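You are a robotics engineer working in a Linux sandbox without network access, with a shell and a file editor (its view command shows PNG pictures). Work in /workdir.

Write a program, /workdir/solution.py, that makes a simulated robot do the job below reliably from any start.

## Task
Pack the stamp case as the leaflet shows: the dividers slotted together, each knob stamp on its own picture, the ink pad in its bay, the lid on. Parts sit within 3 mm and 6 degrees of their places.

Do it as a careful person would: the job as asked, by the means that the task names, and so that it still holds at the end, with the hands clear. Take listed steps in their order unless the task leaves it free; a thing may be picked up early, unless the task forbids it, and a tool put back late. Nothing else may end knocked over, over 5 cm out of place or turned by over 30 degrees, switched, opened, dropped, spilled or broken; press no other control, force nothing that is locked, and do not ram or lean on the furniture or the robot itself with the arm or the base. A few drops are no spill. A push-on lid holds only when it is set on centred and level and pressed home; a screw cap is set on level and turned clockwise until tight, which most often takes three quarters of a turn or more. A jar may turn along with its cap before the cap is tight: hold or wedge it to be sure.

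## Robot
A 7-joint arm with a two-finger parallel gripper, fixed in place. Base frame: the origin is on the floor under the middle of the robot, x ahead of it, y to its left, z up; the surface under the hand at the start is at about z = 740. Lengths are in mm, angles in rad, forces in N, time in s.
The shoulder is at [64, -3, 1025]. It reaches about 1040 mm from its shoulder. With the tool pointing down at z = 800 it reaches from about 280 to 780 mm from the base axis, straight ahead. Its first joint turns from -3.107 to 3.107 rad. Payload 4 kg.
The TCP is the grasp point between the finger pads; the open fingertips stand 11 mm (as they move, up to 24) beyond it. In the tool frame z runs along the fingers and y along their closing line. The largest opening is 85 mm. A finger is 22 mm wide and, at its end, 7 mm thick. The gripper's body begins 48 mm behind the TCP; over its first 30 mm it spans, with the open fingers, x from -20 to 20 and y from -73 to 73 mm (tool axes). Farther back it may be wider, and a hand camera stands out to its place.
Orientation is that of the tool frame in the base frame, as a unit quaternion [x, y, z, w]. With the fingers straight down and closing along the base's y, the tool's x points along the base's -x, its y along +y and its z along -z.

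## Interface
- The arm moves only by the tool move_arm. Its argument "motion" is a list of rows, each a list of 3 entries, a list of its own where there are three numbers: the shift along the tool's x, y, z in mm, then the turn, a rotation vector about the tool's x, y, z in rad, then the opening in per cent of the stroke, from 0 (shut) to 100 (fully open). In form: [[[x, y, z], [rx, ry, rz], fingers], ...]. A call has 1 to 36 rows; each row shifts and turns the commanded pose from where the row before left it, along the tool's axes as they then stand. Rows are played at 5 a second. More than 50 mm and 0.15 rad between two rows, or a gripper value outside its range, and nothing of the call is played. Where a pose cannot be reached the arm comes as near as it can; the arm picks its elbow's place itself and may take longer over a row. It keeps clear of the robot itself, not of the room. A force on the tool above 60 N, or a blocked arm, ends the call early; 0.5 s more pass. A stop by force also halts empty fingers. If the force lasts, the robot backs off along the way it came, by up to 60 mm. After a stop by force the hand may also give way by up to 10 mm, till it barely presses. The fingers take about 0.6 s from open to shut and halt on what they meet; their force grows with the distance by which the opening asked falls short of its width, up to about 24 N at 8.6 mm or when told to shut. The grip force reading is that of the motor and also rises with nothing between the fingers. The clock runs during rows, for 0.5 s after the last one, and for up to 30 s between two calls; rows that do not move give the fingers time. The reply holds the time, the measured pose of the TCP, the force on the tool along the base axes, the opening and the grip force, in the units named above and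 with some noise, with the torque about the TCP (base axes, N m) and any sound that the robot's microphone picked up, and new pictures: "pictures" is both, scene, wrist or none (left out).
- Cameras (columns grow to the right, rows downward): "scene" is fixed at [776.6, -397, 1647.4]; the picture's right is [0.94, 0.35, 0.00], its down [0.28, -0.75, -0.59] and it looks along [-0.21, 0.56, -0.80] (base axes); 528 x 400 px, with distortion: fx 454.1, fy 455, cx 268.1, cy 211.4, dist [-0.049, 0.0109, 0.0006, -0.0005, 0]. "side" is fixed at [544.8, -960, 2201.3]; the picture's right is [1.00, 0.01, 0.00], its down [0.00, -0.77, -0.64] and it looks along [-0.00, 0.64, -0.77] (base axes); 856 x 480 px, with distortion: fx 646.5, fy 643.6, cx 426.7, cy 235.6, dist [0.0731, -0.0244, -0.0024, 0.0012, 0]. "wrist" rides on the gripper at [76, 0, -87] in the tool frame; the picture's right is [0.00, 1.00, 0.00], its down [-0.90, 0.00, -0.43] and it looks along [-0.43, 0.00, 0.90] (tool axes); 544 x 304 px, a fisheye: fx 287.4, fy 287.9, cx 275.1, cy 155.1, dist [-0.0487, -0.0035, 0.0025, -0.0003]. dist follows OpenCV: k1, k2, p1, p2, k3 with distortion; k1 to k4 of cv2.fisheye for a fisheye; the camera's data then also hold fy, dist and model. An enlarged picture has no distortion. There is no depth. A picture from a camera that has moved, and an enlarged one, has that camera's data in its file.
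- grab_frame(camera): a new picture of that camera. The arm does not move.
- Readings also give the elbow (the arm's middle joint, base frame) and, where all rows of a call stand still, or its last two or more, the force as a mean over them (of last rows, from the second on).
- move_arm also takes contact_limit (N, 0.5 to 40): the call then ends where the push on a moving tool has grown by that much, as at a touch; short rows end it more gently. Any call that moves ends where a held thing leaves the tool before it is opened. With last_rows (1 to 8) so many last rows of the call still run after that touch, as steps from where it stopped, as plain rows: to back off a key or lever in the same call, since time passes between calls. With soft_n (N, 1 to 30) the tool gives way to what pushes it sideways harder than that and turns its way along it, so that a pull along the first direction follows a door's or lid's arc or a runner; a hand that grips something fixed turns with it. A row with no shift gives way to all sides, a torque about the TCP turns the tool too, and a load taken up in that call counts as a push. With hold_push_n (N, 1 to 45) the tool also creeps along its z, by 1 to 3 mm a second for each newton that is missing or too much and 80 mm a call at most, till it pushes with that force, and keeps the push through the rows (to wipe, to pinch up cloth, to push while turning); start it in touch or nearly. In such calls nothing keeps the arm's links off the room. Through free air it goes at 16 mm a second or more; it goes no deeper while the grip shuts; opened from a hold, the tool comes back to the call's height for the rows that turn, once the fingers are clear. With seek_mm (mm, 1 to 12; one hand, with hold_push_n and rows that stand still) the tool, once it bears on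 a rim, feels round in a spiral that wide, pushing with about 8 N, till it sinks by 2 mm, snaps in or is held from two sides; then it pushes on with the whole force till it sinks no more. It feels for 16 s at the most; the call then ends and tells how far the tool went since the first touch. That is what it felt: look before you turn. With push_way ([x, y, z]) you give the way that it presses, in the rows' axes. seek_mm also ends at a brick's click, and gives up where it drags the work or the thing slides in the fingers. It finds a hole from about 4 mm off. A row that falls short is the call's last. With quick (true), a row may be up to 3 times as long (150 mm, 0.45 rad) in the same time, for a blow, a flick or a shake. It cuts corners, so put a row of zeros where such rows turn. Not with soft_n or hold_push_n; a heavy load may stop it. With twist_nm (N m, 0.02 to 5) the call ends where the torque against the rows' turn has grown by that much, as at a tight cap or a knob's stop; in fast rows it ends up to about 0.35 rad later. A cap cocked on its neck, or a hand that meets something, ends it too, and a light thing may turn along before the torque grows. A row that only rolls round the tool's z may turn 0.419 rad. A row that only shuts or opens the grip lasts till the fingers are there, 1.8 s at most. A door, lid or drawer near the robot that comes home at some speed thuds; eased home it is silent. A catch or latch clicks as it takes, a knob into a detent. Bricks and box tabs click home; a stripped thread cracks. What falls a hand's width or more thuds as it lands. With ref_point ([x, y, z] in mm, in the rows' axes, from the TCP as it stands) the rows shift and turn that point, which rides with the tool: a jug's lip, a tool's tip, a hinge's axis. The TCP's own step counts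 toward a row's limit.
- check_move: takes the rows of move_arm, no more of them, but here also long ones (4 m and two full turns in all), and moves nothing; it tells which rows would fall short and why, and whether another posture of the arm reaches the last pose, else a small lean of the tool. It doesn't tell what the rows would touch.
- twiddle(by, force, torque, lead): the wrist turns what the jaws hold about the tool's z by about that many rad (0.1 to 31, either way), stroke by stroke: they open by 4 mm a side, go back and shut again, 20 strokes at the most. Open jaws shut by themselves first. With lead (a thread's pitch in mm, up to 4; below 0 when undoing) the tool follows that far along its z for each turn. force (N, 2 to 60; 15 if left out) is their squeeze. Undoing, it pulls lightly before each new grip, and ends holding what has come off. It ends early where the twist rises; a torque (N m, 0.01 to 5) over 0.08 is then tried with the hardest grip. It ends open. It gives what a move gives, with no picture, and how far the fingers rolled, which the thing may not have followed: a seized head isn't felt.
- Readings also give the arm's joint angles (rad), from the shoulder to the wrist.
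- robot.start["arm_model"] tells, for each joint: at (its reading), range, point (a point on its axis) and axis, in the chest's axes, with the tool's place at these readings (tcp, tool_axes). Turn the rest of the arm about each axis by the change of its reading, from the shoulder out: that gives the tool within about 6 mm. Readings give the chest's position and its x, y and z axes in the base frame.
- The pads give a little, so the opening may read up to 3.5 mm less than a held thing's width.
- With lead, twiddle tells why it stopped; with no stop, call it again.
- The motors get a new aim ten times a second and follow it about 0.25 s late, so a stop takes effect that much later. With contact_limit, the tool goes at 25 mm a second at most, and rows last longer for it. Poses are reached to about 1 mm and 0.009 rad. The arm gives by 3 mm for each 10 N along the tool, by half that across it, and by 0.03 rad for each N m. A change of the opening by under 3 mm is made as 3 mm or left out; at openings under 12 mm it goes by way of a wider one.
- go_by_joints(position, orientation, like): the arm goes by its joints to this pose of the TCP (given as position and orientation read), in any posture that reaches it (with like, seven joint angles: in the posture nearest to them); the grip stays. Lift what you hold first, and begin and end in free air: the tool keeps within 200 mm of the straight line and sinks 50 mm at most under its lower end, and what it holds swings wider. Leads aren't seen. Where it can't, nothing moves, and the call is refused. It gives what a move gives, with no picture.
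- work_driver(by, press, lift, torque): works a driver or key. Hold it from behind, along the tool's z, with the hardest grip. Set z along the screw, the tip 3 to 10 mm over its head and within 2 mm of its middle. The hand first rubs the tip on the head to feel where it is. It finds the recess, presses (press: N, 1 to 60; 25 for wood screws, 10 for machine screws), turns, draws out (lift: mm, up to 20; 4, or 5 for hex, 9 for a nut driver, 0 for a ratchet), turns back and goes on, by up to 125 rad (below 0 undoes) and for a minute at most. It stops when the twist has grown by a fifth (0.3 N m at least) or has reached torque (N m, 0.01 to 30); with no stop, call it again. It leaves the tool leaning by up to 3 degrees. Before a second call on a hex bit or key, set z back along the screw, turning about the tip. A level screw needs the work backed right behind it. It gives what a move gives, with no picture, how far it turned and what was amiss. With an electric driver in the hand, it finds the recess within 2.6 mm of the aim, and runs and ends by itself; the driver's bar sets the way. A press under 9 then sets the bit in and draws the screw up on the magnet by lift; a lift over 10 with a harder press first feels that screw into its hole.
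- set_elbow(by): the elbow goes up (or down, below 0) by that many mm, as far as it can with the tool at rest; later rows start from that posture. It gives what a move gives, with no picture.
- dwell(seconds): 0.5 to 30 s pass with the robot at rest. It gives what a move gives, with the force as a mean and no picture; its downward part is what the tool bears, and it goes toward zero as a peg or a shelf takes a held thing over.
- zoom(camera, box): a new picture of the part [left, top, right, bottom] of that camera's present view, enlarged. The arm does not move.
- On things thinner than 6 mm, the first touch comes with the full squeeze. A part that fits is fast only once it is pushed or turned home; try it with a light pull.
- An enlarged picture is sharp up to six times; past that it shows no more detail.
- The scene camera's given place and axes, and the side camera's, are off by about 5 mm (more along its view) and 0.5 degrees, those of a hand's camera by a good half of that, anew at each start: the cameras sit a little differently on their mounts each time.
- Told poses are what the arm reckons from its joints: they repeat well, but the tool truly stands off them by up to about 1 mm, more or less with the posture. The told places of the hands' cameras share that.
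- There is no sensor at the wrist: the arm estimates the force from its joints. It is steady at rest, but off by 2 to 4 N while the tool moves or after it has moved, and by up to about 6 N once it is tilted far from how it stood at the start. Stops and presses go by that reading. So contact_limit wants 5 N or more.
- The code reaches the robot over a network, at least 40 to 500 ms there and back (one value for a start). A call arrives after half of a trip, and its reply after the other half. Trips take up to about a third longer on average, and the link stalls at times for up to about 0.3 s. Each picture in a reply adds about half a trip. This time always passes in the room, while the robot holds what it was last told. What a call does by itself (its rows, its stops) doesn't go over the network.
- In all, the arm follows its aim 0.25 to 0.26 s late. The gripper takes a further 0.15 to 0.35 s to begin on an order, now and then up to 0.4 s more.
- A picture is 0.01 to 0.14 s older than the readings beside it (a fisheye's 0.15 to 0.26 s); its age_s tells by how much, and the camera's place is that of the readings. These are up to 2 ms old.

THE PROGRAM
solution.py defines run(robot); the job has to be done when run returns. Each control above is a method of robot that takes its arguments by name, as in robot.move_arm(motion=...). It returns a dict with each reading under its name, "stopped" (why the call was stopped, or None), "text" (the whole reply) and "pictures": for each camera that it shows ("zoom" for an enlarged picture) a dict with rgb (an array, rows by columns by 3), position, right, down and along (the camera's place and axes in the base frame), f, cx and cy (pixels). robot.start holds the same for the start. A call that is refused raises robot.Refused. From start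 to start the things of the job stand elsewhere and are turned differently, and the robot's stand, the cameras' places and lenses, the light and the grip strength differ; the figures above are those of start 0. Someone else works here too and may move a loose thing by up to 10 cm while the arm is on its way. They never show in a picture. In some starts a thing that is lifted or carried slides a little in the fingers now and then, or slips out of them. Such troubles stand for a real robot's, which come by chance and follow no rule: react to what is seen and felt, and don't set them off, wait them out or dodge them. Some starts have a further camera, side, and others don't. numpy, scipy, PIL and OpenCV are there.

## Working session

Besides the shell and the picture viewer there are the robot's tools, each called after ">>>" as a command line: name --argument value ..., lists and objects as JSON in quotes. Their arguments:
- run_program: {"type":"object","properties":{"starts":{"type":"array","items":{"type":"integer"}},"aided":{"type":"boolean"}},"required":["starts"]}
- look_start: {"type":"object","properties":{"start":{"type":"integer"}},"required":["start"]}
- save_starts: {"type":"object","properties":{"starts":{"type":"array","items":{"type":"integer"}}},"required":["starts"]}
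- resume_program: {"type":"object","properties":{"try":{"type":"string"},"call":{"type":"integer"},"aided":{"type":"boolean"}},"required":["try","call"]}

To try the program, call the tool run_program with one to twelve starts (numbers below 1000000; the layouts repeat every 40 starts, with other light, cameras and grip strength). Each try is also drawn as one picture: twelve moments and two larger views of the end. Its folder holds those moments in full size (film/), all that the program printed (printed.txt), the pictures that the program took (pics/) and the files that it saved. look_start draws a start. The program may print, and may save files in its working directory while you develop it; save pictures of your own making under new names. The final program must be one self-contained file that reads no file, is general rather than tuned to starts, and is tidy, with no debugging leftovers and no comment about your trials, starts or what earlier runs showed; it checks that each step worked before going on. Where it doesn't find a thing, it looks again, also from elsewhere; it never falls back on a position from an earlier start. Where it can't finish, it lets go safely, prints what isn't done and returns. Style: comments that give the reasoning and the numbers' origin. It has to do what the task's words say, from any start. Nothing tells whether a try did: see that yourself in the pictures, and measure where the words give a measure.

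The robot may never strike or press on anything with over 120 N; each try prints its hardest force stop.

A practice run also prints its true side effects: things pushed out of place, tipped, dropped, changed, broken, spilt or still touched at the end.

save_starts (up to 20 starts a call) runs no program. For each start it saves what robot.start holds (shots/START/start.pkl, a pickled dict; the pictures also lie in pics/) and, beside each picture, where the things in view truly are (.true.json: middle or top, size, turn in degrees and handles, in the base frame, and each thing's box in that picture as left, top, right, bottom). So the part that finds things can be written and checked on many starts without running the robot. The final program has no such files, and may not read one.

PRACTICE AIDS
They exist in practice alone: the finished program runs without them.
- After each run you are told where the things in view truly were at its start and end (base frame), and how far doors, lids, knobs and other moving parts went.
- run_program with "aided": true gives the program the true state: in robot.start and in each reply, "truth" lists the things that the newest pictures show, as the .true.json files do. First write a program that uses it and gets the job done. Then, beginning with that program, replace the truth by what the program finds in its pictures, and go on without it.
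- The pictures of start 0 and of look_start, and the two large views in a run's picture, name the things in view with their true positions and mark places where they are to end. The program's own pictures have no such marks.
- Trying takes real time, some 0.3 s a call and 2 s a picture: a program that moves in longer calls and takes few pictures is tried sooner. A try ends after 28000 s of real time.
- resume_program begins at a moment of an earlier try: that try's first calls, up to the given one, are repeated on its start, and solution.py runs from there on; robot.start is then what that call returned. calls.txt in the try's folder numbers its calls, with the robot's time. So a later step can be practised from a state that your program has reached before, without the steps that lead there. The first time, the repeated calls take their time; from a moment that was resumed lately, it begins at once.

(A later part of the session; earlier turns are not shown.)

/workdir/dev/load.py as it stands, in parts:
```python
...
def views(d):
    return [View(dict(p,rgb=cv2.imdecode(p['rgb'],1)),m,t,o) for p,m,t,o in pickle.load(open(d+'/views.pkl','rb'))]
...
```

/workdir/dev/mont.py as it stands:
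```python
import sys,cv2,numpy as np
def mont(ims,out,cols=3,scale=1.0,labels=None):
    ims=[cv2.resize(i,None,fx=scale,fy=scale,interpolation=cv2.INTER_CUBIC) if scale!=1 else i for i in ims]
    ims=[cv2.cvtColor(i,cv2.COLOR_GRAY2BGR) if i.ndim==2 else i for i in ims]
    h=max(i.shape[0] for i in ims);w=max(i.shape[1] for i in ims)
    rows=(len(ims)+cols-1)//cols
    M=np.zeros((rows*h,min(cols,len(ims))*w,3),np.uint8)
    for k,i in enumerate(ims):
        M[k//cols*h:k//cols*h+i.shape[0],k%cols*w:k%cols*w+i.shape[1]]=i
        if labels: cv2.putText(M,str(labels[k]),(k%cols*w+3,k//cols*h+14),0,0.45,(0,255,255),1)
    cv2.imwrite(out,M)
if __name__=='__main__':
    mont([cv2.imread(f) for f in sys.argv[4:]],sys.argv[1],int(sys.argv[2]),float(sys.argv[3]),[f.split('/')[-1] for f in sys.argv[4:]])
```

>>> run_program --starts '[11,12,13,14,15,17,18,47,56,59,77,20]'

```text
start 11: the program ran to its end; ended at 1114 s after 786 calls; force stops 0; side effects: none; picture: runs/025_start11/film.png
truly, at the start (base frame, mm): stamp case middle [605.0, 272.0, 762.0], turned -45.0 degrees; long divider middle [727.0, -16.0, 764.0], turned -45.0 degrees; long divider middle [750.0, 8.0, 764.0], turned -45.0 degrees; short divider middle [657.0, -86.0, 764.0], turned -45.0 degrees; short divider middle [680.0, -62.0, 764.0], turned -45.0 degrees; short divider middle [704.0, -39.0, 764.0], turned -45.0 degrees; sun knob stamp middle [181.0, 392.0, 772.0], turned -138.0 degrees; cloud knob stamp middle [437.0, 253.0, 772.0], turned -177.0 degrees; raindrop knob stamp middle [366.0, 414.0, 772.0], turned -134.0 degrees; lightning knob stamp middle [470.0, 408.0, 772.0], turned -20.0 degrees; clover knob stamp middle [431.0, 460.0, 772.0], turned -23.0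 degrees; apple knob stamp middle [506.0, 480.0, 772.0], turned -169.0 degrees; spruce knob stamp middle [325.0, 354.0, 772.0], turned -64.0 degrees; blossom knob stamp middle [426.0, 589.0, 772.0], turned -54.0 degrees; note knob stamp middle [356.0, 655.0, 769.0], turned -42.0 degrees; diamond knob stamp middle [373.0, 505.0, 772.0], turned 11.0 degrees
truly, at the end (base frame, mm): stamp case middle [608.0, 275.0, 762.0], turned -46.0 degrees; long divider middle [573.0, 278.0, 765.0], turned 135.0 degrees; long divider middle [606.0, 310.0, 765.0], turned 134.0 degrees; short divider middle [622.0, 261.0, 765.0], turned -136.0 degrees; short divider middle [589.0, 294.0, 765.0], turned -136.0 degrees; short divider middle [557.0, 327.0, 765.0], turned -136.0 degrees; sun knob stamp middle [574.0, 375.0, 777.0], turned -45.0 degrees; cloud knob stamp middle [606.0, 343.0, 777.0], turned -45.0 degrees; raindrop knob stamp middle [639.0, 310.0, 777.0], turned -45.0 degrees; lightning knob stamp middle [671.0, 277.0, 777.0], turned -46.0 degrees; clover knob stamp middle [542.0, 344.0, 777.0], turned -46.0 degrees; apple knob stamp middle [574.0, 312.0, 777.0], turned -45.0 degrees; spruce knob stamp middle [605.0, 277.0, 777.0], turned -45.0 degrees; blossom knob stamp middle [638.0, 244.0, 777.0], turned 99.0 degrees; note knob stamp middle [509.0, 311.0, 777.0], turned -46.0 degrees; diamond knob stamp middle [539.0, 278.0, 777.0], turned -46.0 degrees
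Trouble with the lid: it didn't go in.
Trouble with the lid: it didn't go in.
The case is packed.

start 12: the program ran to its end; ended at 1493 s after 808 calls; force stops 0; side effects: none; picture: runs/025_start12/film.png
truly, at the start (base frame, mm): stamp case middle [616.0, 371.0, 762.0], turned 123.0 degrees; long divider middle [692.0, 91.0, 764.0], turned -45.0 degrees; long divider middle [715.0, 114.0, 764.0], turned -45.0 degrees; short divider middle [622.0, 21.0, 764.0], turned -45.0 degrees; short divider middle [645.0, 44.0, 764.0], turned -45.0 degrees; short divider middle [668.0, 67.0, 764.0], turned -45.0 degrees; sun knob stamp middle [331.0, 706.0, 772.0], turned 32.0 degrees; cloud knob stamp middle [449.0, 301.0, 772.0], turned -70.0 degrees; raindrop knob stamp middle [399.0, 453.0, 772.0], turned -47.0 degrees; lightning knob stamp middle [251.0, 476.0, 772.0], turned -153.0 degrees; clover knob stamp middle [470.0, 588.0, 772.0], turned -39.0 degrees; apple knob stamp middle [397.0, 548.0, 772.0], turned -47.0 degrees; spruce knob stamp middle [315.0, 438.0, 772.0], turned -92.0 degrees; blossom knob stamp middle [366.0, 641.0, 772.0], turned -120.0 degrees; note knob stamp middle [158.0, 474.0, 772.0], turned 8.0 degrees; diamond knob stamp middle [255.0, 577.0, 772.0], turned -106.0 degrees
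truly, at the end (base frame, mm): stamp case middle [618.0, 372.0, 762.0], turned 124.0 degrees; long divider middle [652.0, 362.0, 765.0], turned 124.0 degrees; long divider middle [614.0, 336.0, 765.0], turned 124.0 degrees; short divider middle [608.0, 387.0, 765.0], turned -147.0 degrees; short divider middle [633.0, 349.0, 765.0], turned -147.0 degrees; short divider middle [658.0, 311.0, 765.0], turned -146.0 degrees; sun knob stamp middle [633.0, 266.0, 777.0], turned 124.0 degrees; cloud knob stamp middle [608.0, 305.0, 777.0], turned 124.0 degrees; raindrop knob stamp middle [582.0, 341.0, 777.0], turned 124.0 degrees; lightning knob stamp middle [556.0, 381.0, 777.0], turned 123.0 degrees; clover knob stamp middle [671.0, 291.0, 777.0], turned 124.0 degrees; apple knob stamp middle [645.0, 330.0, 777.0], turned 123.0 degrees; spruce knob stamp middle [621.0, 367.0, 777.0], turned 121.0 degrees; blossom knob stamp middle [596.0, 406.0, 777.0], turned -92.0 degrees; note knob stamp middle [710.0, 317.0, 777.0], turned 124.0 degrees; diamond knob stamp middle [684.0, 356.0, 777.0], turned 124.0 degrees
Trouble with the lid: it slipped out of the fingers.
Trouble with the lid: it slipped out of the fingers.
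Trouble with the lid: the lid wasn't found.
Trouble with the lid: it is no longer where it was.
Trouble with the lid: the lid wasn't found.
Trouble with the lid: it is no longer where it was.
Trouble with the lid: the lid wasn't found.
Trouble with the lid: it is no longer where it was.
Not in place: lid.

start 13: the program ran to its end; ended at 1049 s after 623 calls; force stops 0; side effects: none; picture: runs/025_start13/film.png
truly, at the start (base frame, mm): stamp case middle [605.0, 272.0, 762.0], turned -45.0 degrees; long divider middle [727.0, -16.0, 764.0], turned -45.0 degrees; long divider middle [750.0, 8.0, 764.0], turned -45.0 degrees; short divider middle [657.0, -86.0, 764.0], turned -45.0 degrees; short divider middle [680.0, -62.0, 764.0], turned -45.0 degrees; short divider middle [704.0, -39.0, 764.0], turned -45.0 degrees; sun knob stamp middle [184.0, 373.0, 772.0], turned 103.0 degrees; cloud knob stamp middle [545.0, 479.0, 772.0], turned -139.0 degrees; raindrop knob stamp middle [420.0, 574.0, 772.0], turned -178.0 degrees; lightning knob stamp middle [378.0, 407.0, 772.0], turned -62.0 degrees; clover knob stamp middle [323.0, 322.0, 772.0], turned 178.0 degrees; apple knob stamp middle [422.0, 469.0, 772.0], turned 48.0 degrees; spruce knob stamp middle [268.0, 401.0, 772.0], turned 125.0 degrees; blossom knob stamp middle [347.0, 513.0, 772.0], turned -27.0 degrees; note knob stamp middle [380.0, 634.0, 772.0], turned 147.0 degrees; diamond knob stamp middle [436.0, 273.0, 772.0], turned 127.0 degrees
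truly, at the end (base frame, mm): stamp case middle [606.0, 273.0, 762.0], turned -45.0 degrees; long divider middle [571.0, 276.0, 765.0], turned 135.0 degrees; long divider middle [604.0, 309.0, 765.0], turned 135.0 degrees; short divider middle [620.0, 260.0, 765.0], turned -135.0 degrees; short divider middle [588.0, 292.0, 765.0], turned -135.0 degrees; short divider middle [555.0, 325.0, 765.0], turned -135.0 degrees; sun knob stamp middle [571.0, 374.0, 777.0], turned -46.0 degrees; cloud knob stamp middle [604.0, 342.0, 777.0], turned -45.0 degrees; raindrop knob stamp middle [636.0, 308.0, 777.0], turned -45.0 degrees; lightning knob stamp middle [669.0, 276.0, 777.0], turned -45.0 degrees; clover knob stamp middle [539.0, 342.0, 777.0], turned -45.0 degrees; apple knob stamp middle [572.0, 309.0, 777.0], turned -45.0 degrees; spruce knob stamp middle [604.0, 276.0, 777.0], turned -45.0 degrees; blossom knob stamp middle [637.0, 243.0, 777.0], turned 98.0 degrees; note knob stamp middle [506.0, 308.0, 777.0], turned -44.0 degrees; diamond knob stamp middle [539.0, 276.0, 777.0], turned -46.0 degrees
The case is packed.

start 14: the program ran to its end; ended at 976 s after 679 calls; force stops 0; side effects: none; picture: runs/025_start14/film.png
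truly, at the start (base frame, mm): stamp case middle [631.0, 319.0, 762.0], turned -45.0 degrees; long divider middle [755.0, 32.0, 764.0], turned -45.0 degrees; long divider middle [778.0, 55.0, 764.0], turned -45.0 degrees; short divider middle [685.0, -39.0, 764.0], turned -45.0 degrees; short divider middle [708.0, -15.0, 764.0], turned -45.0 degrees; short divider middle [732.0, 8.0, 764.0], turned -45.0 degrees; sun knob stamp middle [306.0, 334.0, 772.0], turned 127.0 degrees; cloud knob stamp middle [444.0, 367.0, 772.0], turned -132.0 degrees; raindrop knob stamp middle [291.0, 457.0, 772.0], turned 124.0 degrees; lightning knob stamp middle [404.0, 453.0, 772.0], turned -62.0 degrees; clover knob stamp middle [475.0, 533.0, 772.0], turned 147.0 degrees; apple knob stamp middle [489.0, 441.0, 772.0], turned 115.0 degrees; spruce knob stamp middle [543.0, 491.0, 772.0], turned 89.0 degrees; blossom knob stamp middle [427.0, 612.0, 772.0], turned 3.0 degrees; note knob stamp middle [260.0, 382.0, 772.0], turned 149.0 degrees; diamond knob stamp middle [353.0, 504.0, 772.0], turned -39.0 degrees
truly, at the end (base frame, mm): stamp case middle [633.0, 320.0, 762.0], turned -45.0 degrees; long divider middle [597.0, 323.0, 765.0], turned 135.0 degrees; long divider middle [630.0, 355.0, 765.0], turned 135.0 degrees; short divider middle [646.0, 306.0, 765.0], turned -135.0 degrees; short divider middle [613.0, 338.0, 765.0], turned -135.0 degrees; short divider middle [581.0, 371.0, 765.0], turned -135.0 degrees; sun knob stamp middle [598.0, 421.0, 777.0], turned -44.0 degrees; cloud knob stamp middle [629.0, 389.0, 777.0], turned -44.0 degrees; raindrop knob stamp middle [662.0, 355.0, 777.0], turned -45.0 degrees; lightning knob stamp middle [694.0, 324.0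, 777.0], turned -45.0 degrees; clover knob stamp middle [565.0, 388.0, 777.0], turned -45.0 degrees; apple knob stamp middle [597.0, 355.0, 777.0], turned -45.0 degrees; spruce knob stamp middle [630.0, 322.0, 777.0], turned -45.0 degrees; blossom knob stamp middle [664.0, 291.0, 777.0], turned 100.0 degrees; note knob stamp middle [532.0, 355.0, 777.0], turned -45.0 degrees; diamond knob stamp middle [565.0, 323.0, 777.0], turned -44.0 degrees
Looking again, as the card in the case wasn't made out.
The case is packed.

start 15: the program ran to its end; ended at 895 s after 621 calls; force stops 0; side effects: none; picture: runs/025_start15/film.png
truly, at the start (base frame, mm): stamp case middle [618.0, 333.0, 762.0], turned -45.0 degrees; long divider middle [740.0, 45.0, 764.0], turned -45.0 degrees; long divider middle [764.0, 68.0, 764.0], turned -45.0 degrees; short divider middle [670.0, -25.0, 764.0], turned -45.0 degrees; short divider middle [694.0, -2.0, 764.0], turned -45.0 degrees; short divider middle [717.0, 22.0, 764.0], turned -45.0 degrees; sun knob stamp middle [467.0, 654.0, 772.0], turned -47.0 degrees; cloud knob stamp middle [342.0, 396.0, 772.0], turned -142.0 degrees; raindrop knob stamp middle [287.0, 465.0, 772.0], turned -61.0 degrees; lightning knob stamp middle [472.0, 475.0, 772.0], turned -55.0 degrees; clover knob stamp middle [488.0, 562.0, 772.0], turned -128.0 degrees; apple knob stamp middle [381.0, 332.0, 772.0], turned 119.0 degrees; spruce knob stamp middle [457.0, 311.0, 772.0], turned -119.0 degrees; blossom knob stamp middle [413.0, 586.0, 772.0], turned 94.0 degrees; note knob stamp middle [314.0, 658.0, 769.0], turned 78.0 degrees; diamond knob stamp middle [340.0, 518.0, 772.0], turned -39.0 degrees
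truly, at the end (base frame, mm): stamp case middle [619.0, 333.0, 762.0], turned -45.0 degrees; long divider middle [583.0, 336.0, 765.0], turned 135.0 degrees; long divider middle [616.0, 368.0, 765.0], turned 135.0 degrees; short divider middle [632.0, 319.0, 765.0], turned -135.0 degrees; short divider middle [599.0, 352.0, 765.0], turned -135.0 degrees; short divider middle [567.0, 384.0, 765.0], turned -135.0 degrees; sun knob stamp middle [584.0, 433.0, 777.0], turned -45.0 degrees; cloud knob stamp middle [616.0, 400.0, 777.0], turned -45.0 degrees; raindrop knob stamp middle [648.0, 368.0, 777.0], turned -45.0 degrees; lightning knob stamp middle [682.0, 336.0, 777.0], turned -45.0 degrees; clover knob stamp middle [551.0, 402.0, 777.0], turned -45.0 degrees; apple knob stamp middle [583.0, 368.0, 777.0], turned -45.0 degrees; spruce knob stamp middle [616.0, 336.0, 777.0], turned -46.0 degrees; blossom knob stamp middle [648.0, 303.0, 777.0], turned -117.0 degrees; note knob stamp middle [518.0, 368.0, 777.0], turned -45.0 degrees; diamond knob stamp middle [551.0, 337.0, 777.0], turned -45.0 degrees
The case is packed.

start 17: the program ran to its end; ended at 1099 s after 649 calls; force stops 0; side effects: none; picture: runs/025_start17/film.png
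truly, at the start (base frame, mm): stamp case middle [534.0, 343.0, 762.0], turned -45.0 degrees; long divider middle [656.0, 55.0, 764.0], turned -45.0 degrees; long divider middle [680.0, 78.0, 764.0], turned -45.0 degrees; short divider middle [586.0, -15.0, 764.0], turned -45.0 degrees; short divider middle [610.0, 8.0, 764.0], turned -45.0 degrees; short divider middle [633.0, 32.0, 764.0], turned -45.0 degrees; sun knob stamp middle [160.0, 386.0, 772.0], turned -137.0 degrees; cloud knob stamp middle [337.0, 322.0, 772.0], turned -161.0 degrees; raindrop knob stamp middle [218.0, 433.0, 772.0], turned 35.0 degrees; lightning knob stamp middle [313.0, 619.0, 772.0], turned -110.0 degrees; clover knob stamp middle [444.0, 492.0, 772.0], turned -129.0 degrees; apple knob stamp middle [358.0, 427.0, 772.0], turned -35.0 degrees; spruce knob stamp middle [276.0, 383.0, 772.0], turned 127.0 degrees; blossom knob stamp middle [359.0, 540.0, 772.0], turned -159.0 degrees; note knob stamp middle [83.0, 520.0, 770.0], turned 60.0 degrees; diamond knob stamp middle [230.0, 542.0, 772.0], turned 176.0 degrees
truly, at the end (base frame, mm): stamp case middle [537.0, 342.0, 762.0], turned -45.0 degrees; long divider middle [502.0, 345.0, 765.0], turned 135.0 degrees; long divider middle [535.0, 378.0, 765.0], turned 135.0 degrees; short divider middle [551.0, 329.0, 765.0], turned -135.0 degrees; short divider middle [519.0, 362.0, 765.0], turned -135.0 degrees; short divider middle [486.0, 394.0, 765.0], turned -135.0 degrees; sun knob stamp middle [503.0, 443.0, 777.0], turned -45.0 degrees; cloud knob stamp middle [535.0, 410.0, 777.0], turned -45.0 degrees; raindrop knob stamp middle [566.0, 377.0, 777.0], turned -44.0 degrees; lightning knob stamp middle [600.0, 344.0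, 777.0], turned -45.0 degrees; clover knob stamp middle [470.0, 411.0, 777.0], turned -46.0 degrees; apple knob stamp middle [503.0, 378.0, 777.0], turned -44.0 degrees; spruce knob stamp middle [534.0, 345.0, 777.0], turned -45.0 degrees; blossom knob stamp middle [567.0, 312.0, 777.0], turned -45.0 degrees; note knob stamp middle [437.0, 378.0, 777.0], turned -44.0 degrees; diamond knob stamp middle [469.0, 346.0, 777.0], turned -45.0 degrees
The case is packed.

start 18: the program ran to its end; ended at 1167 s after 631 calls; force stops 0; side effects: none; picture: runs/025_start18/film.png
truly, at the start (base frame, mm): stamp case middle [671.0, -187.0, 762.0], turned -90.0 degrees; long divider middle [554.0, -477.0, 764.0], turned -90.0 degrees; long divider middle [587.0, -477.0, 764.0], turned -90.0 degrees; short divider middle [455.0, -477.0, 764.0], turned -90.0 degrees; short divider middle [488.0, -477.0, 764.0], turned -90.0 degrees; short divider middle [521.0, -477.0, 764.0], turned -90.0 degrees; sun knob stamp middle [606.0, 213.0, 772.0], turned -96.0 degrees; cloud knob stamp middle [549.0, -83.0, 772.0], turned -171.0 degrees; raindrop knob stamp middle [650.0, 149.0, 772.0], turned -101.0 degrees; lightning knob stamp middle [606.0, 69.0, 772.0], turned -107.0 degrees; clover knob stamp middle [504.0, -3.0, 772.0], turned 30.0 degrees; apple knob stamp middle [606.0, -3.0, 772.0], turned -80.0 degrees; spruce knob stamp middle [513.0, 110.0, 772.0], turned -59.0 degrees; blossom knob stamp middle [754.0, 122.0, 772.0], turned 137.0 degrees; note knob stamp middle [426.0, 153.0, 770.0], turned 14.0 degrees; diamond knob stamp middle [753.0, 55.0, 772.0], turned -10.0 degrees
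truly, at the end (base frame, mm): stamp case middle [674.0, -187.0, 762.0], turned -90.0 degrees; long divider middle [651.0, -160.0, 765.0], turned 90.0 degrees; long divider middle [697.0, -161.0, 765.0], turned 90.0 degrees; short divider middle [673.0, -207.0, 765.0], turned 180.0 degrees; short divider middle [674.0, -161.0, 765.0], turned 180.0 degrees; short divider middle [673.0, -115.0, 765.0], turned 180.0 degrees; sun knob stamp middle [720.0, -92.0, 777.0], turned -90.0 degrees; cloud knob stamp middle [720.0, -138.0, 777.0], turned -90.0 degrees; raindrop knob stamp middle [720.0, -184.0, 777.0], turned -90.0 degrees; lightning knob stamp middle [719.0, -231.0, 777.0], turned -90.0 degrees; clover knob stamp middle [674.0, -92.0, 777.0], turned -90.0 degrees; apple knob stamp middle [675.0, -138.0, 777.0], turned -89.0 degrees; spruce knob stamp middle [674.0, -183.0, 777.0], turned -90.0 degrees; blossom knob stamp middle [674.0, -230.0, 777.0], turned -90.0 degrees; note knob stamp middle [629.0, -91.0, 777.0], turned -91.0 degrees; diamond knob stamp middle [628.0, -137.0, 777.0], turned -90.0 degrees
Trouble with the sun stamp: it is no longer where it was.
The case is packed.

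start 47: the program ran to its end; ended at 550 s after 391 calls; force stops 0; side effects: none; picture: runs/025_start47/film.png
truly, at the start (base frame, mm): stamp case middle [614.0, 325.0, 762.0], turned 127.0 degrees; long divider middle [656.0, 55.0, 764.0], turned -45.0 degrees; long divider middle [680.0, 78.0, 764.0], turned -45.0 degrees; short divider middle [586.0, -15.0, 764.0], turned -45.0 degrees; short divider middle [610.0, 8.0, 764.0], turned -45.0 degrees; short divider middle [633.0, 32.0, 764.0], turned -45.0 degrees; sun knob stamp middle [165.0, 603.0, 769.0], turned -131.0 degrees; cloud knob stamp middle [301.0, 342.0, 772.0], turned 46.0 degrees; raindrop knob stamp middle [255.0, 391.0, 772.0], turned 137.0 degrees; lightning knob stamp middle [356.0, 535.0, 772.0], turned 149.0 degrees; clover knob stamp middle [389.0, 619.0, 772.0], turned 50.0 degrees; apple knob stamp middle [479.0, 533.0, 772.0], turned 70.0 degrees; spruce knob stamp middle [400.0, 487.0, 772.0], turned -21.0 degrees; blossom knob stamp middle [279.0, 519.0, 772.0], turned -95.0 degrees; note knob stamp middle [322.0, 684.0, 772.0], turned -11.0 degrees; diamond knob stamp middle [382.0, 324.0, 772.0], turned -56.0 degrees
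truly, at the end (base frame, mm): stamp case middle [616.0, 325.0, 762.0], turned 127.0 degrees; long divider middle [650.0, 317.0, 765.0], turned 127.0 degrees; long divider middle [614.0, 289.0, 765.0], turned 127.0 degrees; short divider middle [586.0, -14.0, 764.0], turned -45.0 degrees; short divider middle [632.0, 304.0, 765.0], turned -143.0 degrees; short divider middle [660.0, 267.0, 765.0], turned -143.0 degrees; sun knob stamp middle [165.0, 603.0, 769.0], turned -131.0 degrees; cloud knob stamp middle [301.0, 342.0, 772.0], turned 46.0 degrees; raindrop knob stamp middle [255.0, 391.0, 772.0], turned 138.0 degrees; lightning knob stamp middle [356.0, 535.0, 772.0], turned 149.0 degrees; clover knob stamp middle [389.0, 619.0, 772.0], turned 50.0 degrees; apple knob stamp middle [479.0, 533.0, 772.0], turned 70.0 degrees; spruce knob stamp middle [400.0, 487.0, 772.0], turned -21.0 degrees; blossom knob stamp middle [279.0, 519.0, 772.0], turned -95.0 degrees; note knob stamp middle [322.0, 684.0, 772.0], turned -11.0 degrees; diamond knob stamp middle [418.0, 394.0, 772.0], turned -96.0 degrees
Trouble with the short divider: it slipped out of the fingers.
Trouble with the short divider: the short divider wasn't found.
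Trouble with the short divider: the short divider wasn't found.
Trouble with the short divider: the short divider wasn't found.
Stopped, as a step of the leaflet couldn't be completed.
Not in place: short divider, sun stamp, cloud stamp, raindrop stamp, lightning stamp, clover stamp, apple stamp, spruce stamp, blossom stamp, note stamp, diamond stamp, crown stamp, arrow stamp, ink pad, lid.

start 56: the program ran to its end; ended at 1068 s after 637 calls; force stops 0; side effects: none; picture: runs/025_start56/film.png
truly, at the start (base frame, mm): stamp case middle [639.0, 374.0, 762.0], turned -45.0 degrees; long divider middle [761.0, 86.0, 764.0], turned -45.0 degrees; long divider middle [784.0, 110.0, 764.0], turned -45.0 degrees; short divider middle [691.0, 16.0, 764.0], turned -45.0 degrees; short divider middle [714.0, 40.0, 764.0], turned -45.0 degrees; short divider middle [737.0, 63.0, 764.0], turned -45.0 degrees; sun knob stamp middle [293.0, 411.0, 772.0], turned 169.0 degrees; cloud knob stamp middle [438.0, 390.0, 772.0], turned 21.0 degrees; raindrop knob stamp middle [334.0, 463.0, 772.0], turned -143.0 degrees; lightning knob stamp middle [385.0, 431.0, 772.0], turned -124.0 degrees; clover knob stamp middle [568.0, 551.0, 772.0], turned -15.0 degrees; apple knob stamp middle [463.0, 459.0, 772.0], turned -35.0 degrees; spruce knob stamp middle [492.0, 662.0, 772.0], turned 19.0 degrees; blossom knob stamp middle [291.0, 504.0, 772.0], turned 132.0 degrees; note knob stamp middle [242.0, 456.0, 772.0], turned -20.0 degrees; diamond knob stamp middle [465.0, 564.0, 772.0], turned -151.0 degrees
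truly, at the end (base frame, mm): stamp case middle [641.0, 377.0, 762.0], turned -46.0 degrees; long divider middle [606.0, 381.0, 765.0], turned 134.0 degrees; long divider middle [638.0, 413.0, 765.0], turned -46.0 degrees; short divider middle [654.0, 364.0, 765.0], turned -135.0 degrees; short divider middle [622.0, 396.0, 765.0], turned -136.0 degrees; short divider middle [590.0, 429.0, 765.0], turned -135.0 degrees; sun knob stamp middle [607.0, 478.0, 777.0], turned -46.0 degrees; cloud knob stamp middle [640.0, 447.0, 777.0], turned -45.0 degrees; raindrop knob stamp middle [670.0, 413.0, 777.0], turned -45.0 degrees; lightning knob stamp middle [703.0, 379.0, 777.0], turned -45.0 degrees; clover knob stamp middle [574.0, 447.0, 777.0], turned -46.0 degrees; apple knob stamp middle [606.0, 413.0, 777.0], turned -45.0 degrees; spruce knob stamp middle [639.0, 381.0, 777.0], turned -46.0 degrees; blossom knob stamp middle [671.0, 348.0, 777.0], turned 98.0 degrees; note knob stamp middle [541.0, 415.0, 777.0], turned -45.0 degrees; diamond knob stamp middle [573.0, 382.0, 777.0], turned -45.0 degrees
Trouble with the clover stamp: it is no longer where it was.
The case is packed.

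start 59: the program ran to its end; ended at 569 s after 376 calls; force stops 0; side effects: none; picture: runs/025_start59/film.png
truly, at the start (base frame, mm): stamp case middle [622.0, 271.0, 762.0], turned 44.0 degrees; long divider middle [727.0, -16.0, 764.0], turned -45.0 degrees; long divider middle [750.0, 8.0, 764.0], turned -45.0 degrees; short divider middle [657.0, -86.0, 764.0], turned -45.0 degrees; short divider middle [680.0, -62.0, 764.0], turned -45.0 degrees; short divider middle [704.0, -39.0, 764.0], turned -45.0 degrees; sun knob stamp middle [213.0, 363.0, 772.0], turned 81.0 degrees; cloud knob stamp middle [421.0, 262.0, 772.0], turned -65.0 degrees; raindrop knob stamp middle [274.0, 405.0, 772.0], turned -61.0 degrees; lightning knob stamp middle [381.0, 487.0, 772.0], turned 66.0 degrees; clover knob stamp middle [462.0, 451.0, 772.0], turned 75.0 degrees; apple knob stamp middle [470.0, 322.0, 772.0], turned -60.0 degrees; spruce knob stamp middle [325.0, 354.0, 772.0], turned -64.0 degrees; blossom knob stamp middle [532.0, 494.0, 772.0], turned 170.0 degrees; note knob stamp middle [306.0, 279.0, 772.0], turned -12.0 degrees; diamond knob stamp middle [446.0, 540.0, 772.0], turned -175.0 degrees
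truly, at the end (base frame, mm): stamp case middle [622.0, 271.0, 762.0], turned 44.0 degrees; long divider middle [727.0, -15.0, 764.0], turned -45.0 degrees; long divider middle [750.0, 8.0, 764.0], turned -45.0 degrees; short divider middle [657.0, -85.0, 764.0], turned -45.0 degrees; short divider middle [680.0, -62.0, 764.0], turned -45.0 degrees; short divider middle [704.0, -39.0, 764.0], turned -45.0 degrees; sun knob stamp middle [213.0, 363.0, 772.0], turned 81.0 degrees; cloud knob stamp middle [421.0, 262.0, 772.0], turned -65.0 degrees; raindrop knob stamp middle [274.0, 405.0, 772.0], turned -61.0 degrees; lightning knob stamp middle [381.0, 487.0, 772.0], turned 66.0 degrees; clover knob stamp middle [462.0, 451.0, 772.0], turned 75.0 degrees; apple knob stamp middle [470.0, 322.0, 772.0], turned -60.0 degrees; spruce knob stamp middle [325.0, 354.0, 772.0], turned -64.0 degrees; blossom knob stamp middle [532.0, 494.0, 772.0], turned 170.0 degrees; note knob stamp middle [306.0, 279.0, 772.0], turned -12.0 degrees; diamond knob stamp middle [446.0, 540.0, 772.0], turned -175.0 degrees
Trouble with the long divider: it slipped out of the fingers.
Trouble with the long divider: the long divider wasn't found.
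Trouble with the long divider: there is no room to grip it.
Trouble with the long divider: there is no room to grip it.
Trouble with the long divider: there is no room to grip it.
Trouble with the long divider: there is no room to grip it.
Trouble with the long divider: there is no room to grip it.
Trouble with the long divider: the long divider wasn't found.
Trouble with the long divider: there is no room to grip it.
Trouble with the long divider: there is no room to grip it.
Trouble with the long divider: there is no room to grip it.
Trouble with the long divider: there is no room to grip it.
Trouble with the long divider: there is no room to grip it.
Trouble with the long divider: the long divider wasn't found.
Trouble with the long divider: there is no room to grip it.
Trouble with the long divider: there is no room to grip it.
Trouble with the long divider: there is no room to grip it.
Trouble with the long divider: there is no room to grip it.
Trouble with the long divider: there is no room to grip it.
Stopped, as a step of the leaflet couldn't be completed.
Not in place: long divider, long divider, short divider, short divider, short divider, sun stamp, cloud stamp, raindrop stamp, lightning stamp, clover stamp, apple stamp, spruce stamp, blossom stamp, note stamp, diamond stamp, crown stamp, arrow stamp, ink pad, lid.

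start 77: the program ran to its end; ended at 695 s after 534 calls; force stops 0; side effects: none; picture: runs/025_start77/film.png
truly, at the start (base frame, mm): stamp case middle [630.0, 380.0, 762.0], turned -45.0 degrees; long divider middle [750.0, 91.0, 764.0], turned -45.0 degrees; long divider middle [774.0, 114.0, 764.0], turned -45.0 degrees; short divider middle [679.0, 21.0, 764.0], turned -45.0 degrees; short divider middle [703.0, 44.0, 764.0], turned -45.0 degrees; short divider middle [726.0, 68.0, 764.0], turned -45.0 degrees; sun knob stamp middle [210.0, 501.0, 772.0], turned 56.0 degrees; cloud knob stamp middle [446.0, 384.0, 772.0], turned -109.0 degrees; raindrop knob stamp middle [549.0, 592.0, 772.0], turned -43.0 degrees; lightning knob stamp middle [272.0, 546.0, 772.0], turned 67.0 degrees; clover knob stamp middle [410.0, 519.0, 772.0], turned 61.0 degrees; apple knob stamp middle [449.0, 666.0, 772.0], turned 14.0 degrees; spruce knob stamp middle [369.0, 414.0, 772.0], turned -83.0 degrees; blossom knob stamp middle [407.0, 620.0, 772.0], turned -51.0 degrees; note knob stamp middle [323.0, 672.0, 772.0], turned 141.0 degrees; diamond knob stamp middle [463.0, 572.0, 772.0], turned -20.0 degrees
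truly, at the end (base frame, mm): stamp case middle [631.0, 380.0, 762.0], turned -46.0 degrees; long divider middle [596.0, 383.0, 765.0], turned 134.0 degrees; long divider middle [629.0, 415.0, 765.0], turned 134.0 degrees; short divider middle [680.0, 22.0, 764.0], turned -46.0 degrees; short divider middle [703.0, 43.0, 764.0], turned -46.0 degrees; short divider middle [580.0, 432.0, 765.0], turned -136.0 degrees; sun knob stamp middle [210.0, 501.0, 772.0], turned 56.0 degrees; cloud knob stamp middle [446.0, 384.0, 772.0], turned -109.0 degrees; raindrop knob stamp middle [549.0, 592.0, 772.0], turned -43.0 degrees; lightning knob stamp middle [272.0, 546.0, 772.0], turned 67.0 degrees; clover knob stamp middle [410.0, 519.0, 772.0], turned 61.0 degrees; apple knob stamp middle [449.0, 666.0, 772.0], turned 14.0 degrees; spruce knob stamp middle [369.0, 414.0, 772.0], turned -83.0 degrees; blossom knob stamp middle [407.0, 620.0, 772.0], turned -51.0 degrees; note knob stamp middle [323.0, 672.0, 772.0], turned 141.0 degrees; diamond knob stamp middle [463.0, 572.0, 772.0], turned -20.0 degrees
Trouble with the short divider: it slipped out of the fingers.
Trouble with the short divider: the short divider wasn't found.
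Trouble with the short divider: there is no room to grip it.
Trouble with the short divider: there is no room to grip it.
Trouble with the short divider: there is no room to grip it.
Trouble with the short divider: there is no room to grip it.
Trouble with the short divider: there is no room to grip it.
Trouble with the short divider: the short divider wasn't found.
Trouble with the short divider: there is no room to grip it.
Trouble with the short divider: there is no room to grip it.
Trouble with the short divider: there is no room to grip it.
Trouble with the short divider: there is no room to grip it.
Trouble with the short divider: there is no room to grip it.
Trouble with the short divider: the short divider wasn't found.
Trouble with the short divider: there is no room to grip it.
Trouble with the short divider: there is no room to grip it.
Trouble with the short divider: there is no room to grip it.
Trouble with the short divider: there is no room to grip it.
Trouble with the short divider: there is no room to grip it.
Trouble with the short divider: the short divider wasn't found.
Stopped, as a step of the leaflet couldn't be completed.
Not in place: short divider, short divider, sun stamp, cloud stamp, raindrop stamp, lightning stamp, clover stamp, apple stamp, spruce stamp, blossom stamp, note stamp, diamond stamp, crown stamp, arrow stamp, ink pad, lid.

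start 20: the program ran to its end; ended at 1185 s after 834 calls; force stops 0; side effects: none; picture: runs/025_start20/film.png
truly, at the start (base frame, mm): stamp case middle [578.0, 233.0, 762.0], turned -45.0 degrees; long divider middle [702.0, -54.0, 764.0], turned -45.0 degrees; long divider middle [726.0, -30.0, 764.0], turned -45.0 degrees; short divider middle [633.0, -124.0, 764.0], turned -45.0 degrees; short divider middle [656.0, -101.0, 764.0], turned -45.0 degrees; short divider middle [679.0, -77.0, 764.0], turned -45.0 degrees; sun knob stamp middle [247.0, 468.0, 772.0], turned -50.0 degrees; cloud knob stamp middle [398.0, 233.0, 772.0], turned -91.0 degrees; raindrop knob stamp middle [246.0, 364.0, 772.0], turned -61.0 degrees; lightning knob stamp middle [350.0, 367.0, 772.0], turned -62.0 degrees; clover knob stamp middle [402.0, 420.0, 772.0], turned -23.0 degrees; apple knob stamp middle [507.0, 449.0, 772.0], turned -84.0 degrees; spruce knob stamp middle [324.0, 289.0, 772.0], turned -155.0 degrees; blossom knob stamp middle [376.0, 560.0, 772.0], turned 121.0 degrees; note knob stamp middle [104.0, 379.0, 771.0], turned -125.0 degrees; diamond knob stamp middle [299.0, 417.0, 772.0], turned -39.0 degrees
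truly, at the end (base frame, mm): stamp case middle [579.0, 234.0, 762.0], turned -45.0 degrees; long divider middle [544.0, 237.0, 765.0], turned 135.0 degrees; long divider middle [576.0, 270.0, 765.0], turned 135.0 degrees; short divider middle [593.0, 221.0, 765.0], turned -135.0 degrees; short divider middle [560.0, 254.0, 765.0], turned -135.0 degrees; short divider middle [528.0, 286.0, 765.0], turned -135.0 degrees; sun knob stamp middle [544.0, 335.0, 777.0], turned -45.0 degrees; cloud knob stamp middle [577.0, 302.0, 777.0], turned -45.0 degrees; raindrop knob stamp middle [609.0, 270.0, 777.0], turned -45.0 degrees; lightning knob stamp middle [642.0, 237.0, 777.0], turned -45.0 degrees; clover knob stamp middle [511.0, 302.0, 777.0], turned -45.0 degrees; apple knob stamp middle [543.0, 269.0, 777.0], turned -45.0 degrees; spruce knob stamp middle [576.0, 239.0, 777.0], turned -45.0 degrees; blossom knob stamp middle [609.0, 205.0, 777.0], turned -117.0 degrees; note knob stamp middle [480.0, 270.0, 777.0], turned -45.0 degrees; diamond knob stamp middle [512.0, 237.0, 777.0], turned -45.0 degrees
Trouble with the note stamp: the note stamp wasn't found.
Trouble with the ink pad: it didn't go in.
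The case is packed.
```

```bash
cd /workdir; for s in 47 59 77; do echo == $s; grep -B4 -A1 "left the\|slipped" runs/025_start$s/log.txt | cut -c1-220 | head -8; done; echo == 12; sed -n '/ lid$/,$p;' runs/025_start12/log.txt | head -5;  grep -n "lid" runs/025_start12/log.txt | head -3; awk '/refit lid/{p=1} p' runs/025_start12/log.txt | cut -c1-200 | head -40
```

```text
== 47
c224 v87       ends -0.0 7.36
c224 v87       refit 0.86 [586.7 -13.8 750.7 | yaw -45.4 tilt 0.1] [-0.1 0.4 0.0 | 1 -0 -0] free 0.96 [0.0 0.1 1.2 | 6 -3 0]
c226 v87       settle 1 0.33
c228 v87    gripped 2.5 [-0.4 0.6 -0.1 | -1 2 -1]
c229 v87    STOP stopped in row 7: the held thing left the tool; the commanded pose is  [587.1 -14.0 844.2 | yaw 134.6 tilt 179.9] [-0.1 -2.4  0.8] 0.0
c229 v87 FAIL short divider it slipped out of the fingers
c234 v89       ends 4.8 0.68
== 59
c95 v42       ends -0.6 8.66
c95 v42       refit 0.96 [750.6 8.4 750.2 | yaw -44.6 tilt 0.1] [-0.3 0.6 -0.5 | 1 -0 -1] free 0.96 [-0.0 0.1 0.1 | 6 2 0]
c96 v42       settle 0 0.84
c98 v42    gripped 2.4 [-0.9 -0.2 0.0 | 4 -5 1]
c99 v42    STOP stopped in row 6: the held thing left the tool; the commanded pose is  [735.4 23.3 843.9 | yaw 135.3 tilt 179.7] [-2.1  0.4  0.3] 0.0
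c99 v42 FAIL long divider it slipped out of the fingers
c104 v44       ends -11.4 1.21
== 77
c206 v80       ends 0.2 11.98
c206 v80       refit 0.93 [704.0 44.7 752.2 | yaw -45.5 tilt 0.1] [-0.1 0.9 -0.2 | -1 0 -0] free 1.0 [0.1 -0.2 -0.5 | -7 -4 0]
c207 v80       settle 0 0.3
c209 v80    gripped 2.5 [0.5 0.5 0.0 | 5 2 3]
c210 v80    STOP stopped in row 6: the held thing left the tool; the commanded pose is  [704.4 45.0 844.3 | yaw 134.4 tilt 179.8] [-1.5 -0.2  0.6] 0.0
c210 v80 FAIL short divider it slipped out of the fingers
c215 v82       ends -2.6 6.85
== 12
c616 v212    SEARCH lid
c628 v218       refit lid 0.88 [881.0 227.4 749.1 | yaw 43.1 tilt 0.3] [-0.9 0.4 1.0 | 4 -4 0]
c628 v218    grip -0.56 13.8 14 [-2.3, 1.2]
c630 v219       refit lid 0.93 [881.2 227.1 748.8 | yaw 43.1 tilt 0.2] [-0.0 -0.3 -0.3 | -2 1 2]
c631 v219       settle 0 0.5
3:c47 v21 lid [882.0 226.5 748.7 | yaw 42.7 tilt 0.0]
372:c605 v209       refit lid 0.9 [881.1 227.1 748.8 | yaw 42.7 tilt 0.2] [-0.2 1.0 0.0 | 2 -2 1]
374:c607 v210       refit lid 0.92 [881.3 226.6 748.7 | yaw 42.9 tilt 0.2] [-0.2 -0.5 -0.1 | 1 -1 2]
c605 v209       refit lid 0.9 [881.1 227.1 748.8 | yaw 42.7 tilt 0.2] [-0.2 1.0 0.0 | 2 -2 1]
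c605 v209    grip -0.56 13.8 14 [-2.3, 1.2]
c607 v210       refit lid 0.92 [881.3 226.6 748.7 | yaw 42.9 tilt 0.2] [-0.2 -0.5 -0.1 | 1 -1 2]
c608 v210       settle 0 0.53
c610 v210    gripped 14.0 [-1.1 -0.3 -0.6 | 1 -1 -11]
c611 v210    STOP stopped in row 7: the held thing left the tool; the commanded pose is  [873.6 219.1 883.6 | yaw -136.3 tilt 147.7] [-0.9  0.6 -0.7] 0.0
c611 v210 FAIL lid it slipped out of the fingers
c616 v212       refit lid 0.15 [886.7 231.3 811.5 | yaw 46.5 tilt 6.7] [6.7 -0.1 -4.7 | 5 -115 63]
c616 v212    SEARCH lid
c628 v218       refit lid 0.88 [881.0 227.4 749.1 | yaw 43.1 tilt 0.3] [-0.9 0.4 1.0 | 4 -4 0]
c628 v218    grip -0.56 13.8 14 [-2.3, 1.2]
c630 v219       refit lid 0.93 [881.2 227.1 748.8 | yaw 43.1 tilt 0.2] [-0.0 -0.3 -0.3 | -2 1 2]
c631 v219       settle 0 0.5
c633 v219    gripped 14.0 [0.2 -0.3 -0.1 | -0 2 1]
c635 v219    STOP stopped in row 24: the held thing left the tool; the commanded pose is [771.9 300.0 886.1 | yaw -31.6 tilt 162.7] [-1.2  1.8  0.3] 0.0
c635 v219 FAIL lid it slipped out of the fingers
c640 v221       refit lid 0.05 [816.8 295.0 834.3 | yaw 140.6 tilt 46.2] [-2.5 -7.5 -1.3 | -1 -6 4]
c640 v221    SEARCH lid
c648 v225    SEARCH lid
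c683 v241       refit lid 0.39 [758.9 233.4 747.0 | yaw 107.5 tilt 1.5] [-1.1 3.9 -0.1 | -10 -24 29]
c687 v243       refit lid 0.37 [759.6 231.7 743.7 | yaw -72.5 tilt 0.6] [2.8 -3.6 -3.4 | 11 1 29]
c691 v245       refit lid 0.4 [752.1 231.0 745.9 | yaw -71.6 tilt 3.3] [1.7 1.4 -0.1 | -57 -5 -4]
c691 v245 FAIL lid the lid wasn't found
c691 v245    grip 0.0 13.8 14 [-1.9, 1.6]
c693 v246       refit lid 0.12 [807.2 294.1 827.0 | yaw 140.4 tilt 46.1] [7.5 -0.8 0.0 | 15 -4 2]
c693 v246 FAIL lid it is no longer where it was
c697 v248       refit lid 0.05 [814.0 292.2 837.9 | yaw 140.8 tilt 46.5] [-4.7 -4.4 2.3 | 21 5 10]
c697 v248    SEARCH lid
c705 v252    SEARCH lid
c739 v268       refit lid 0.38 [759.3 233.5 745.2 | yaw 107.4 tilt 1.0] [-1.0 3.3 -1.6 | -15 -9 27]
c743 v270       refit lid 0.37 [759.5 232.0 744.1 | yaw -72.5 tilt 1.1] [2.4 -3.6 -2.7 | 13 15 27]
c747 v272       refit lid 0.38 [752.3 231.1 746.3 | yaw 108.6 tilt 2.3] [-2.1 1.0 -0.2 | 38 9 -11]
c747 v272 FAIL lid the lid wasn't found
c747 v272    grip 0.0 13.8 14 [-1.9, 1.6]
c749 v273       refit lid 0.12 [807.3 294.7 829.2 | yaw 139.8 tilt 46.3] [6.1 -1.7 1.6 | -23 -10 -8]
c749 v273 FAIL lid it is no longer where it was
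c753 v275       refit lid 0.05 [814.2 292.9 838.2 | yaw 142.3 tilt 46.0] [-4.7 -5.2 2.6 | 44 1 27]
c753 v275    SEARCH lid
c761 v279    SEARCH lid
c797 v295       refit lid 0.38 [759.1 232.4 745.8 | yaw 107.5 tilt 1.5] [-2.2 4.3 -1.2 | -9 -25 29]
```

```bash
cd /workdir && for s in 11 13 14 15 17 18 56 20; do echo == $s; awk '/refit lid/{p=1} p' runs/025_start$s/log.txt | grep -v "refit\|STOP\|gripped" | cut -c1-120 | head -22; done
```

```text
== 11
c625 v215    grip -0.7 13.8 14 [-1.9, -1.0]
c630 v216       settle 1 0.79
c635 v217    in hand lid 14.1 [8.6 -0.2 -0.2 | 1 7 -11]
c650 v217       settle 13 0.99
c651 v217    down [0.9 0.7 5.3 | -0 -8 1] [-0.8 -1.5  1.4]
c654 v218    in hand lid 14.1 [-0.3 0.6 0.1 | 8 -24 6]
c660 v218       settle 4 0.56
c661 v218    down [0.3 1.6 5.0 | 5 -7 5] [-1.   0.4  0.9]
c664 v219    in hand lid 14.1 [0.7 0.8 0.2 | 6 -24 1]
c669 v219       settle 3 0.5
c670 v219    down [-0.1 -1.1 9.0 | 5 -3 -2] [-0.8  0.7  1. ]
c673 v220    in hand lid 14.1 [-0.6 -0.3 0.3 | 1 3 1]
c676 v220       settle 1 0.61
c677 v220    down [0.9 1.0 5.7 | 2 -13 -2] [-0.4 -1.4  3. ]
c678 v220 FAIL lid it didn't go in
c687 v220       settle 4 0.69
c695 v222    grip -0.7 13.8 14 [-1.9, -1.0]
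c701 v223       settle 2 0.82
c707 v224    in hand lid 14.1 [7.1 -1.2 -0.1 | -0 -2 -7]
c712 v224       settle 3 0.57
c713 v224    down [-1.0 0.3 5.1 | 1 -6 -2] [ 0.1 -0.3  2.3]
c716 v225    in hand lid 14.1 [-0.6 0.3 0.3 | 5 -26 1]
== 13
c603 v210    grip -0.35 70.0 14 [-2.3, -2.5]
c606 v211       settle 0 0.86
c612 v212    in hand lid 70.0 [-0.5 0.1 0.7 | 1 3 -0]
c616 v212       settle 2 0.37
c617 v212    down [-0.3 -0.1 1.2 | -1 -0 -1] [-2.2 -1.4  4.4]
c623 v214    OFF lid [0.3 -0.0 0.6 | -2 4 -1]
== 14
c651 v231    grip -0.49 70.0 14 [-2.3, -2.4]
c654 v232       settle 0 0.42
c659 v233    in hand lid 70.0 [-0.4 -0.2 0.7 | 2 1 -1]
c671 v233       settle 10 0.67
c672 v233    down [-0.3 0.3 0.8 | -8 -5 0] [-0.5  0.3  1.5]
c679 v235    OFF lid [1.7 0.2 -2.1 | 2 -6 0]
== 15
c594 v211    grip -0.42 70.0 14 [-2.3, -2.6]
c597 v212       settle 0 0.18
c602 v213    in hand lid 70.0 [-1.0 0.7 0.9 | 2 1 -0]
c614 v213       settle 10 0.71
c615 v213    down [-0.6 0.3 1.3 | -3 -0 1] [-0.7 -1.   5.4]
c621 v215    OFF lid [0.4 -0.2 -0.6 | 0 4 -3]
== 17
c602 v214    grip -0.14 70.0 14 [-2.5, 0.1]
c606 v215       settle 1 0.45
c611 v216    in hand lid 69.9 [1.4 -6.0 0.7 | 15 -8 -4]
c619 v216       settle 6 0.76
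c620 v216    down [1.5 -0.4 3.5 | -4 -4 -6] [-1.6  0.6  4.4]
c623 v217    in hand lid 69.9 UNSEEN
c633 v217       settle 8 0.63
c634 v217    down [1.5 0.1 3.9 | -5 -3 -1] [-2.5  0.8  3.2]
c637 v218    in hand lid 69.9 [-2.1 1.8 2.0 | -12 58 6]
c642 v218       settle 3 0.53
c643 v218    down [0.9 -3.7 2.0 | -11 37 -3] [-1.6 -0.8  5. ]
c649 v220    OFF lid [0.4 0.4 -0.2 | -3 3 1]
== 18
c612 v220    grip -0.42 70.0 14 [-2.3, -2.5]
c615 v221       settle 0 0.22
c620 v222    in hand lid 69.9 [-0.7 0.1 0.9 | 1 2 -1]
c623 v222       settle 1 0.3
c624 v222    down [-0.4 -1.0 1.8 | -8 5 0] [-0.7  1.7  2.2]
c631 v224    OFF lid [1.2 0.8 0.4 | -0 5 -1]
== 56
c618 v225    grip -0.77 70.0 14 [-2.6, -0.6]
c622 v226       settle 0 0.52
c627 v227    in hand lid 70.0 [-1.2 -0.2 -0.0 | -3 3 -10]
c630 v227       settle 1 0.6
c631 v227    down [-0.2 -0.5 1.1 | -5 -1 -1] [ 0.6 -1.1  1.4]
c637 v229    OFF lid [1.3 -1.5 0.2 | -4 -2 0]
== 20
c813 v313    grip 0.49 13.8 14 [0.4, -1.9]
c816 v314       settle 0 0.3
c822 v315    in hand lid 13.9 [-0.1 0.1 -0.7 | -3 -0 1]
c826 v315       settle 2 0.5
c827 v315    down [0.0 0.1 -0.0 | -6 -2 2] [ 1.2 -1.   3.6]
c834 v317    OFF lid [0.2 -0.2 1.0 | -5 -2 -1]
```

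```bash
cd /workdir && awk '/refit lid/{p=1} p' runs/025_start11/log.txt | grep -v "STOP\|settle" | cut -c1-120 | sed -n '1,7p;28,60p'; python3 - <<'E'
exec(open('/workdir/dev/load.py').read())
ims=[]
for s,ks in ((11,(216,217,224)),(17,(215,216,217))):
    V=views(f'runs/025_start{s}')
    ims+=[np.uint8(V[k].rgb[:,:,::-1]) for k in ks]
mont(ims,'v/a.jpg',3,0.8)
E
```

```text
c625 v215       refit lid 0.71 [909.8 83.3 747.3 | yaw 49.2 tilt 0.2] [0.6 0.8 1.0 | 3 -2 -1]
c625 v215    grip -0.7 13.8 14 [-1.9, -1.0]
c628 v216       refit lid 0.97 [910.4 85.3 747.2 | yaw 49.4 tilt 0.4] [1.9 0.8 -0.1 | 4 1 3]
c632 v216    gripped 14.1 [-1.0 0.3 -0.3 | -1 -2 -2]
c635 v217       refit lid 0.76 [597.6 287.2 821.5 | yaw 133.1 tilt 0.6] [8.6 -0.2 -0.2 | 1 7 -11]
c635 v217    in hand lid 14.1 [8.6 -0.2 -0.2 | 1 7 -11]
c651 v217    down [0.9 0.7 5.3 | -0 -8 1] [-0.8 -1.5  1.4]
c723 v226       refit lid 0.88 [604.8 279.9 820.8 | yaw 134.0 tilt 1.2] [-1.1 0.5 -0.0 | 6 -29 3]
c723 v226    in hand lid 14.1 [-1.1 0.5 -0.0 | 6 -29 3]
c729 v226    down [0.4 0.1 8.6 | 6 -4 1] [-1.2 -1.7  2.9]
c732 v227       refit lid 0.91 [605.1 279.7 821.5 | yaw 133.5 tilt 0.4] [-0.8 -0.3 0.2 | -0 -1 1]
c732 v227    in hand lid 14.1 [-0.8 -0.3 0.2 | -0 -1 1]
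c742 v227    down [-0.1 1.2 5.2 | 6 -3 2] [ 1.6 -1.4  2.6]
c743 v227 FAIL lid it didn't go in
c757 v229       refit lid 0.64 [903.7 77.6 745.3 | yaw 49.5 tilt 0.3] [-3.9 -0.7 -1.8 | -12 -3 -1]
c757 v229    grip -0.7 13.8 14 [-1.8, -1.0]
c760 v230       refit lid 0.98 [904.3 81.0 747.1 | yaw 49.6 tilt 0.4] [2.9 1.8 1.8 | 12 4 2]
c764 v230    gripped 14.1 [-0.5 -0.4 -0.6 | -1 -3 -5]
c768 v231       refit lid 0.82 [605.9 278.1 821.3 | yaw 133.7 tilt 0.5] [-2.6 -0.7 -0.0 | 2 -0 -5]
c768 v231    in hand lid 14.1 [-2.6 -0.7 -0.0 | 2 -0 -5]
c780 v231    down [0.1 0.3 1.3 | 1 1 -1] [-1.7  0.5  2.2]
c786 v233       refit lid 0.75 [608.4 274.1 769.2 | yaw 133.8 tilt 0.1] [0.2 1.3 0.3 | 1 0 -0]
c786 v233    OFF lid [0.2 1.3 0.3 | 1 0 -0]
```

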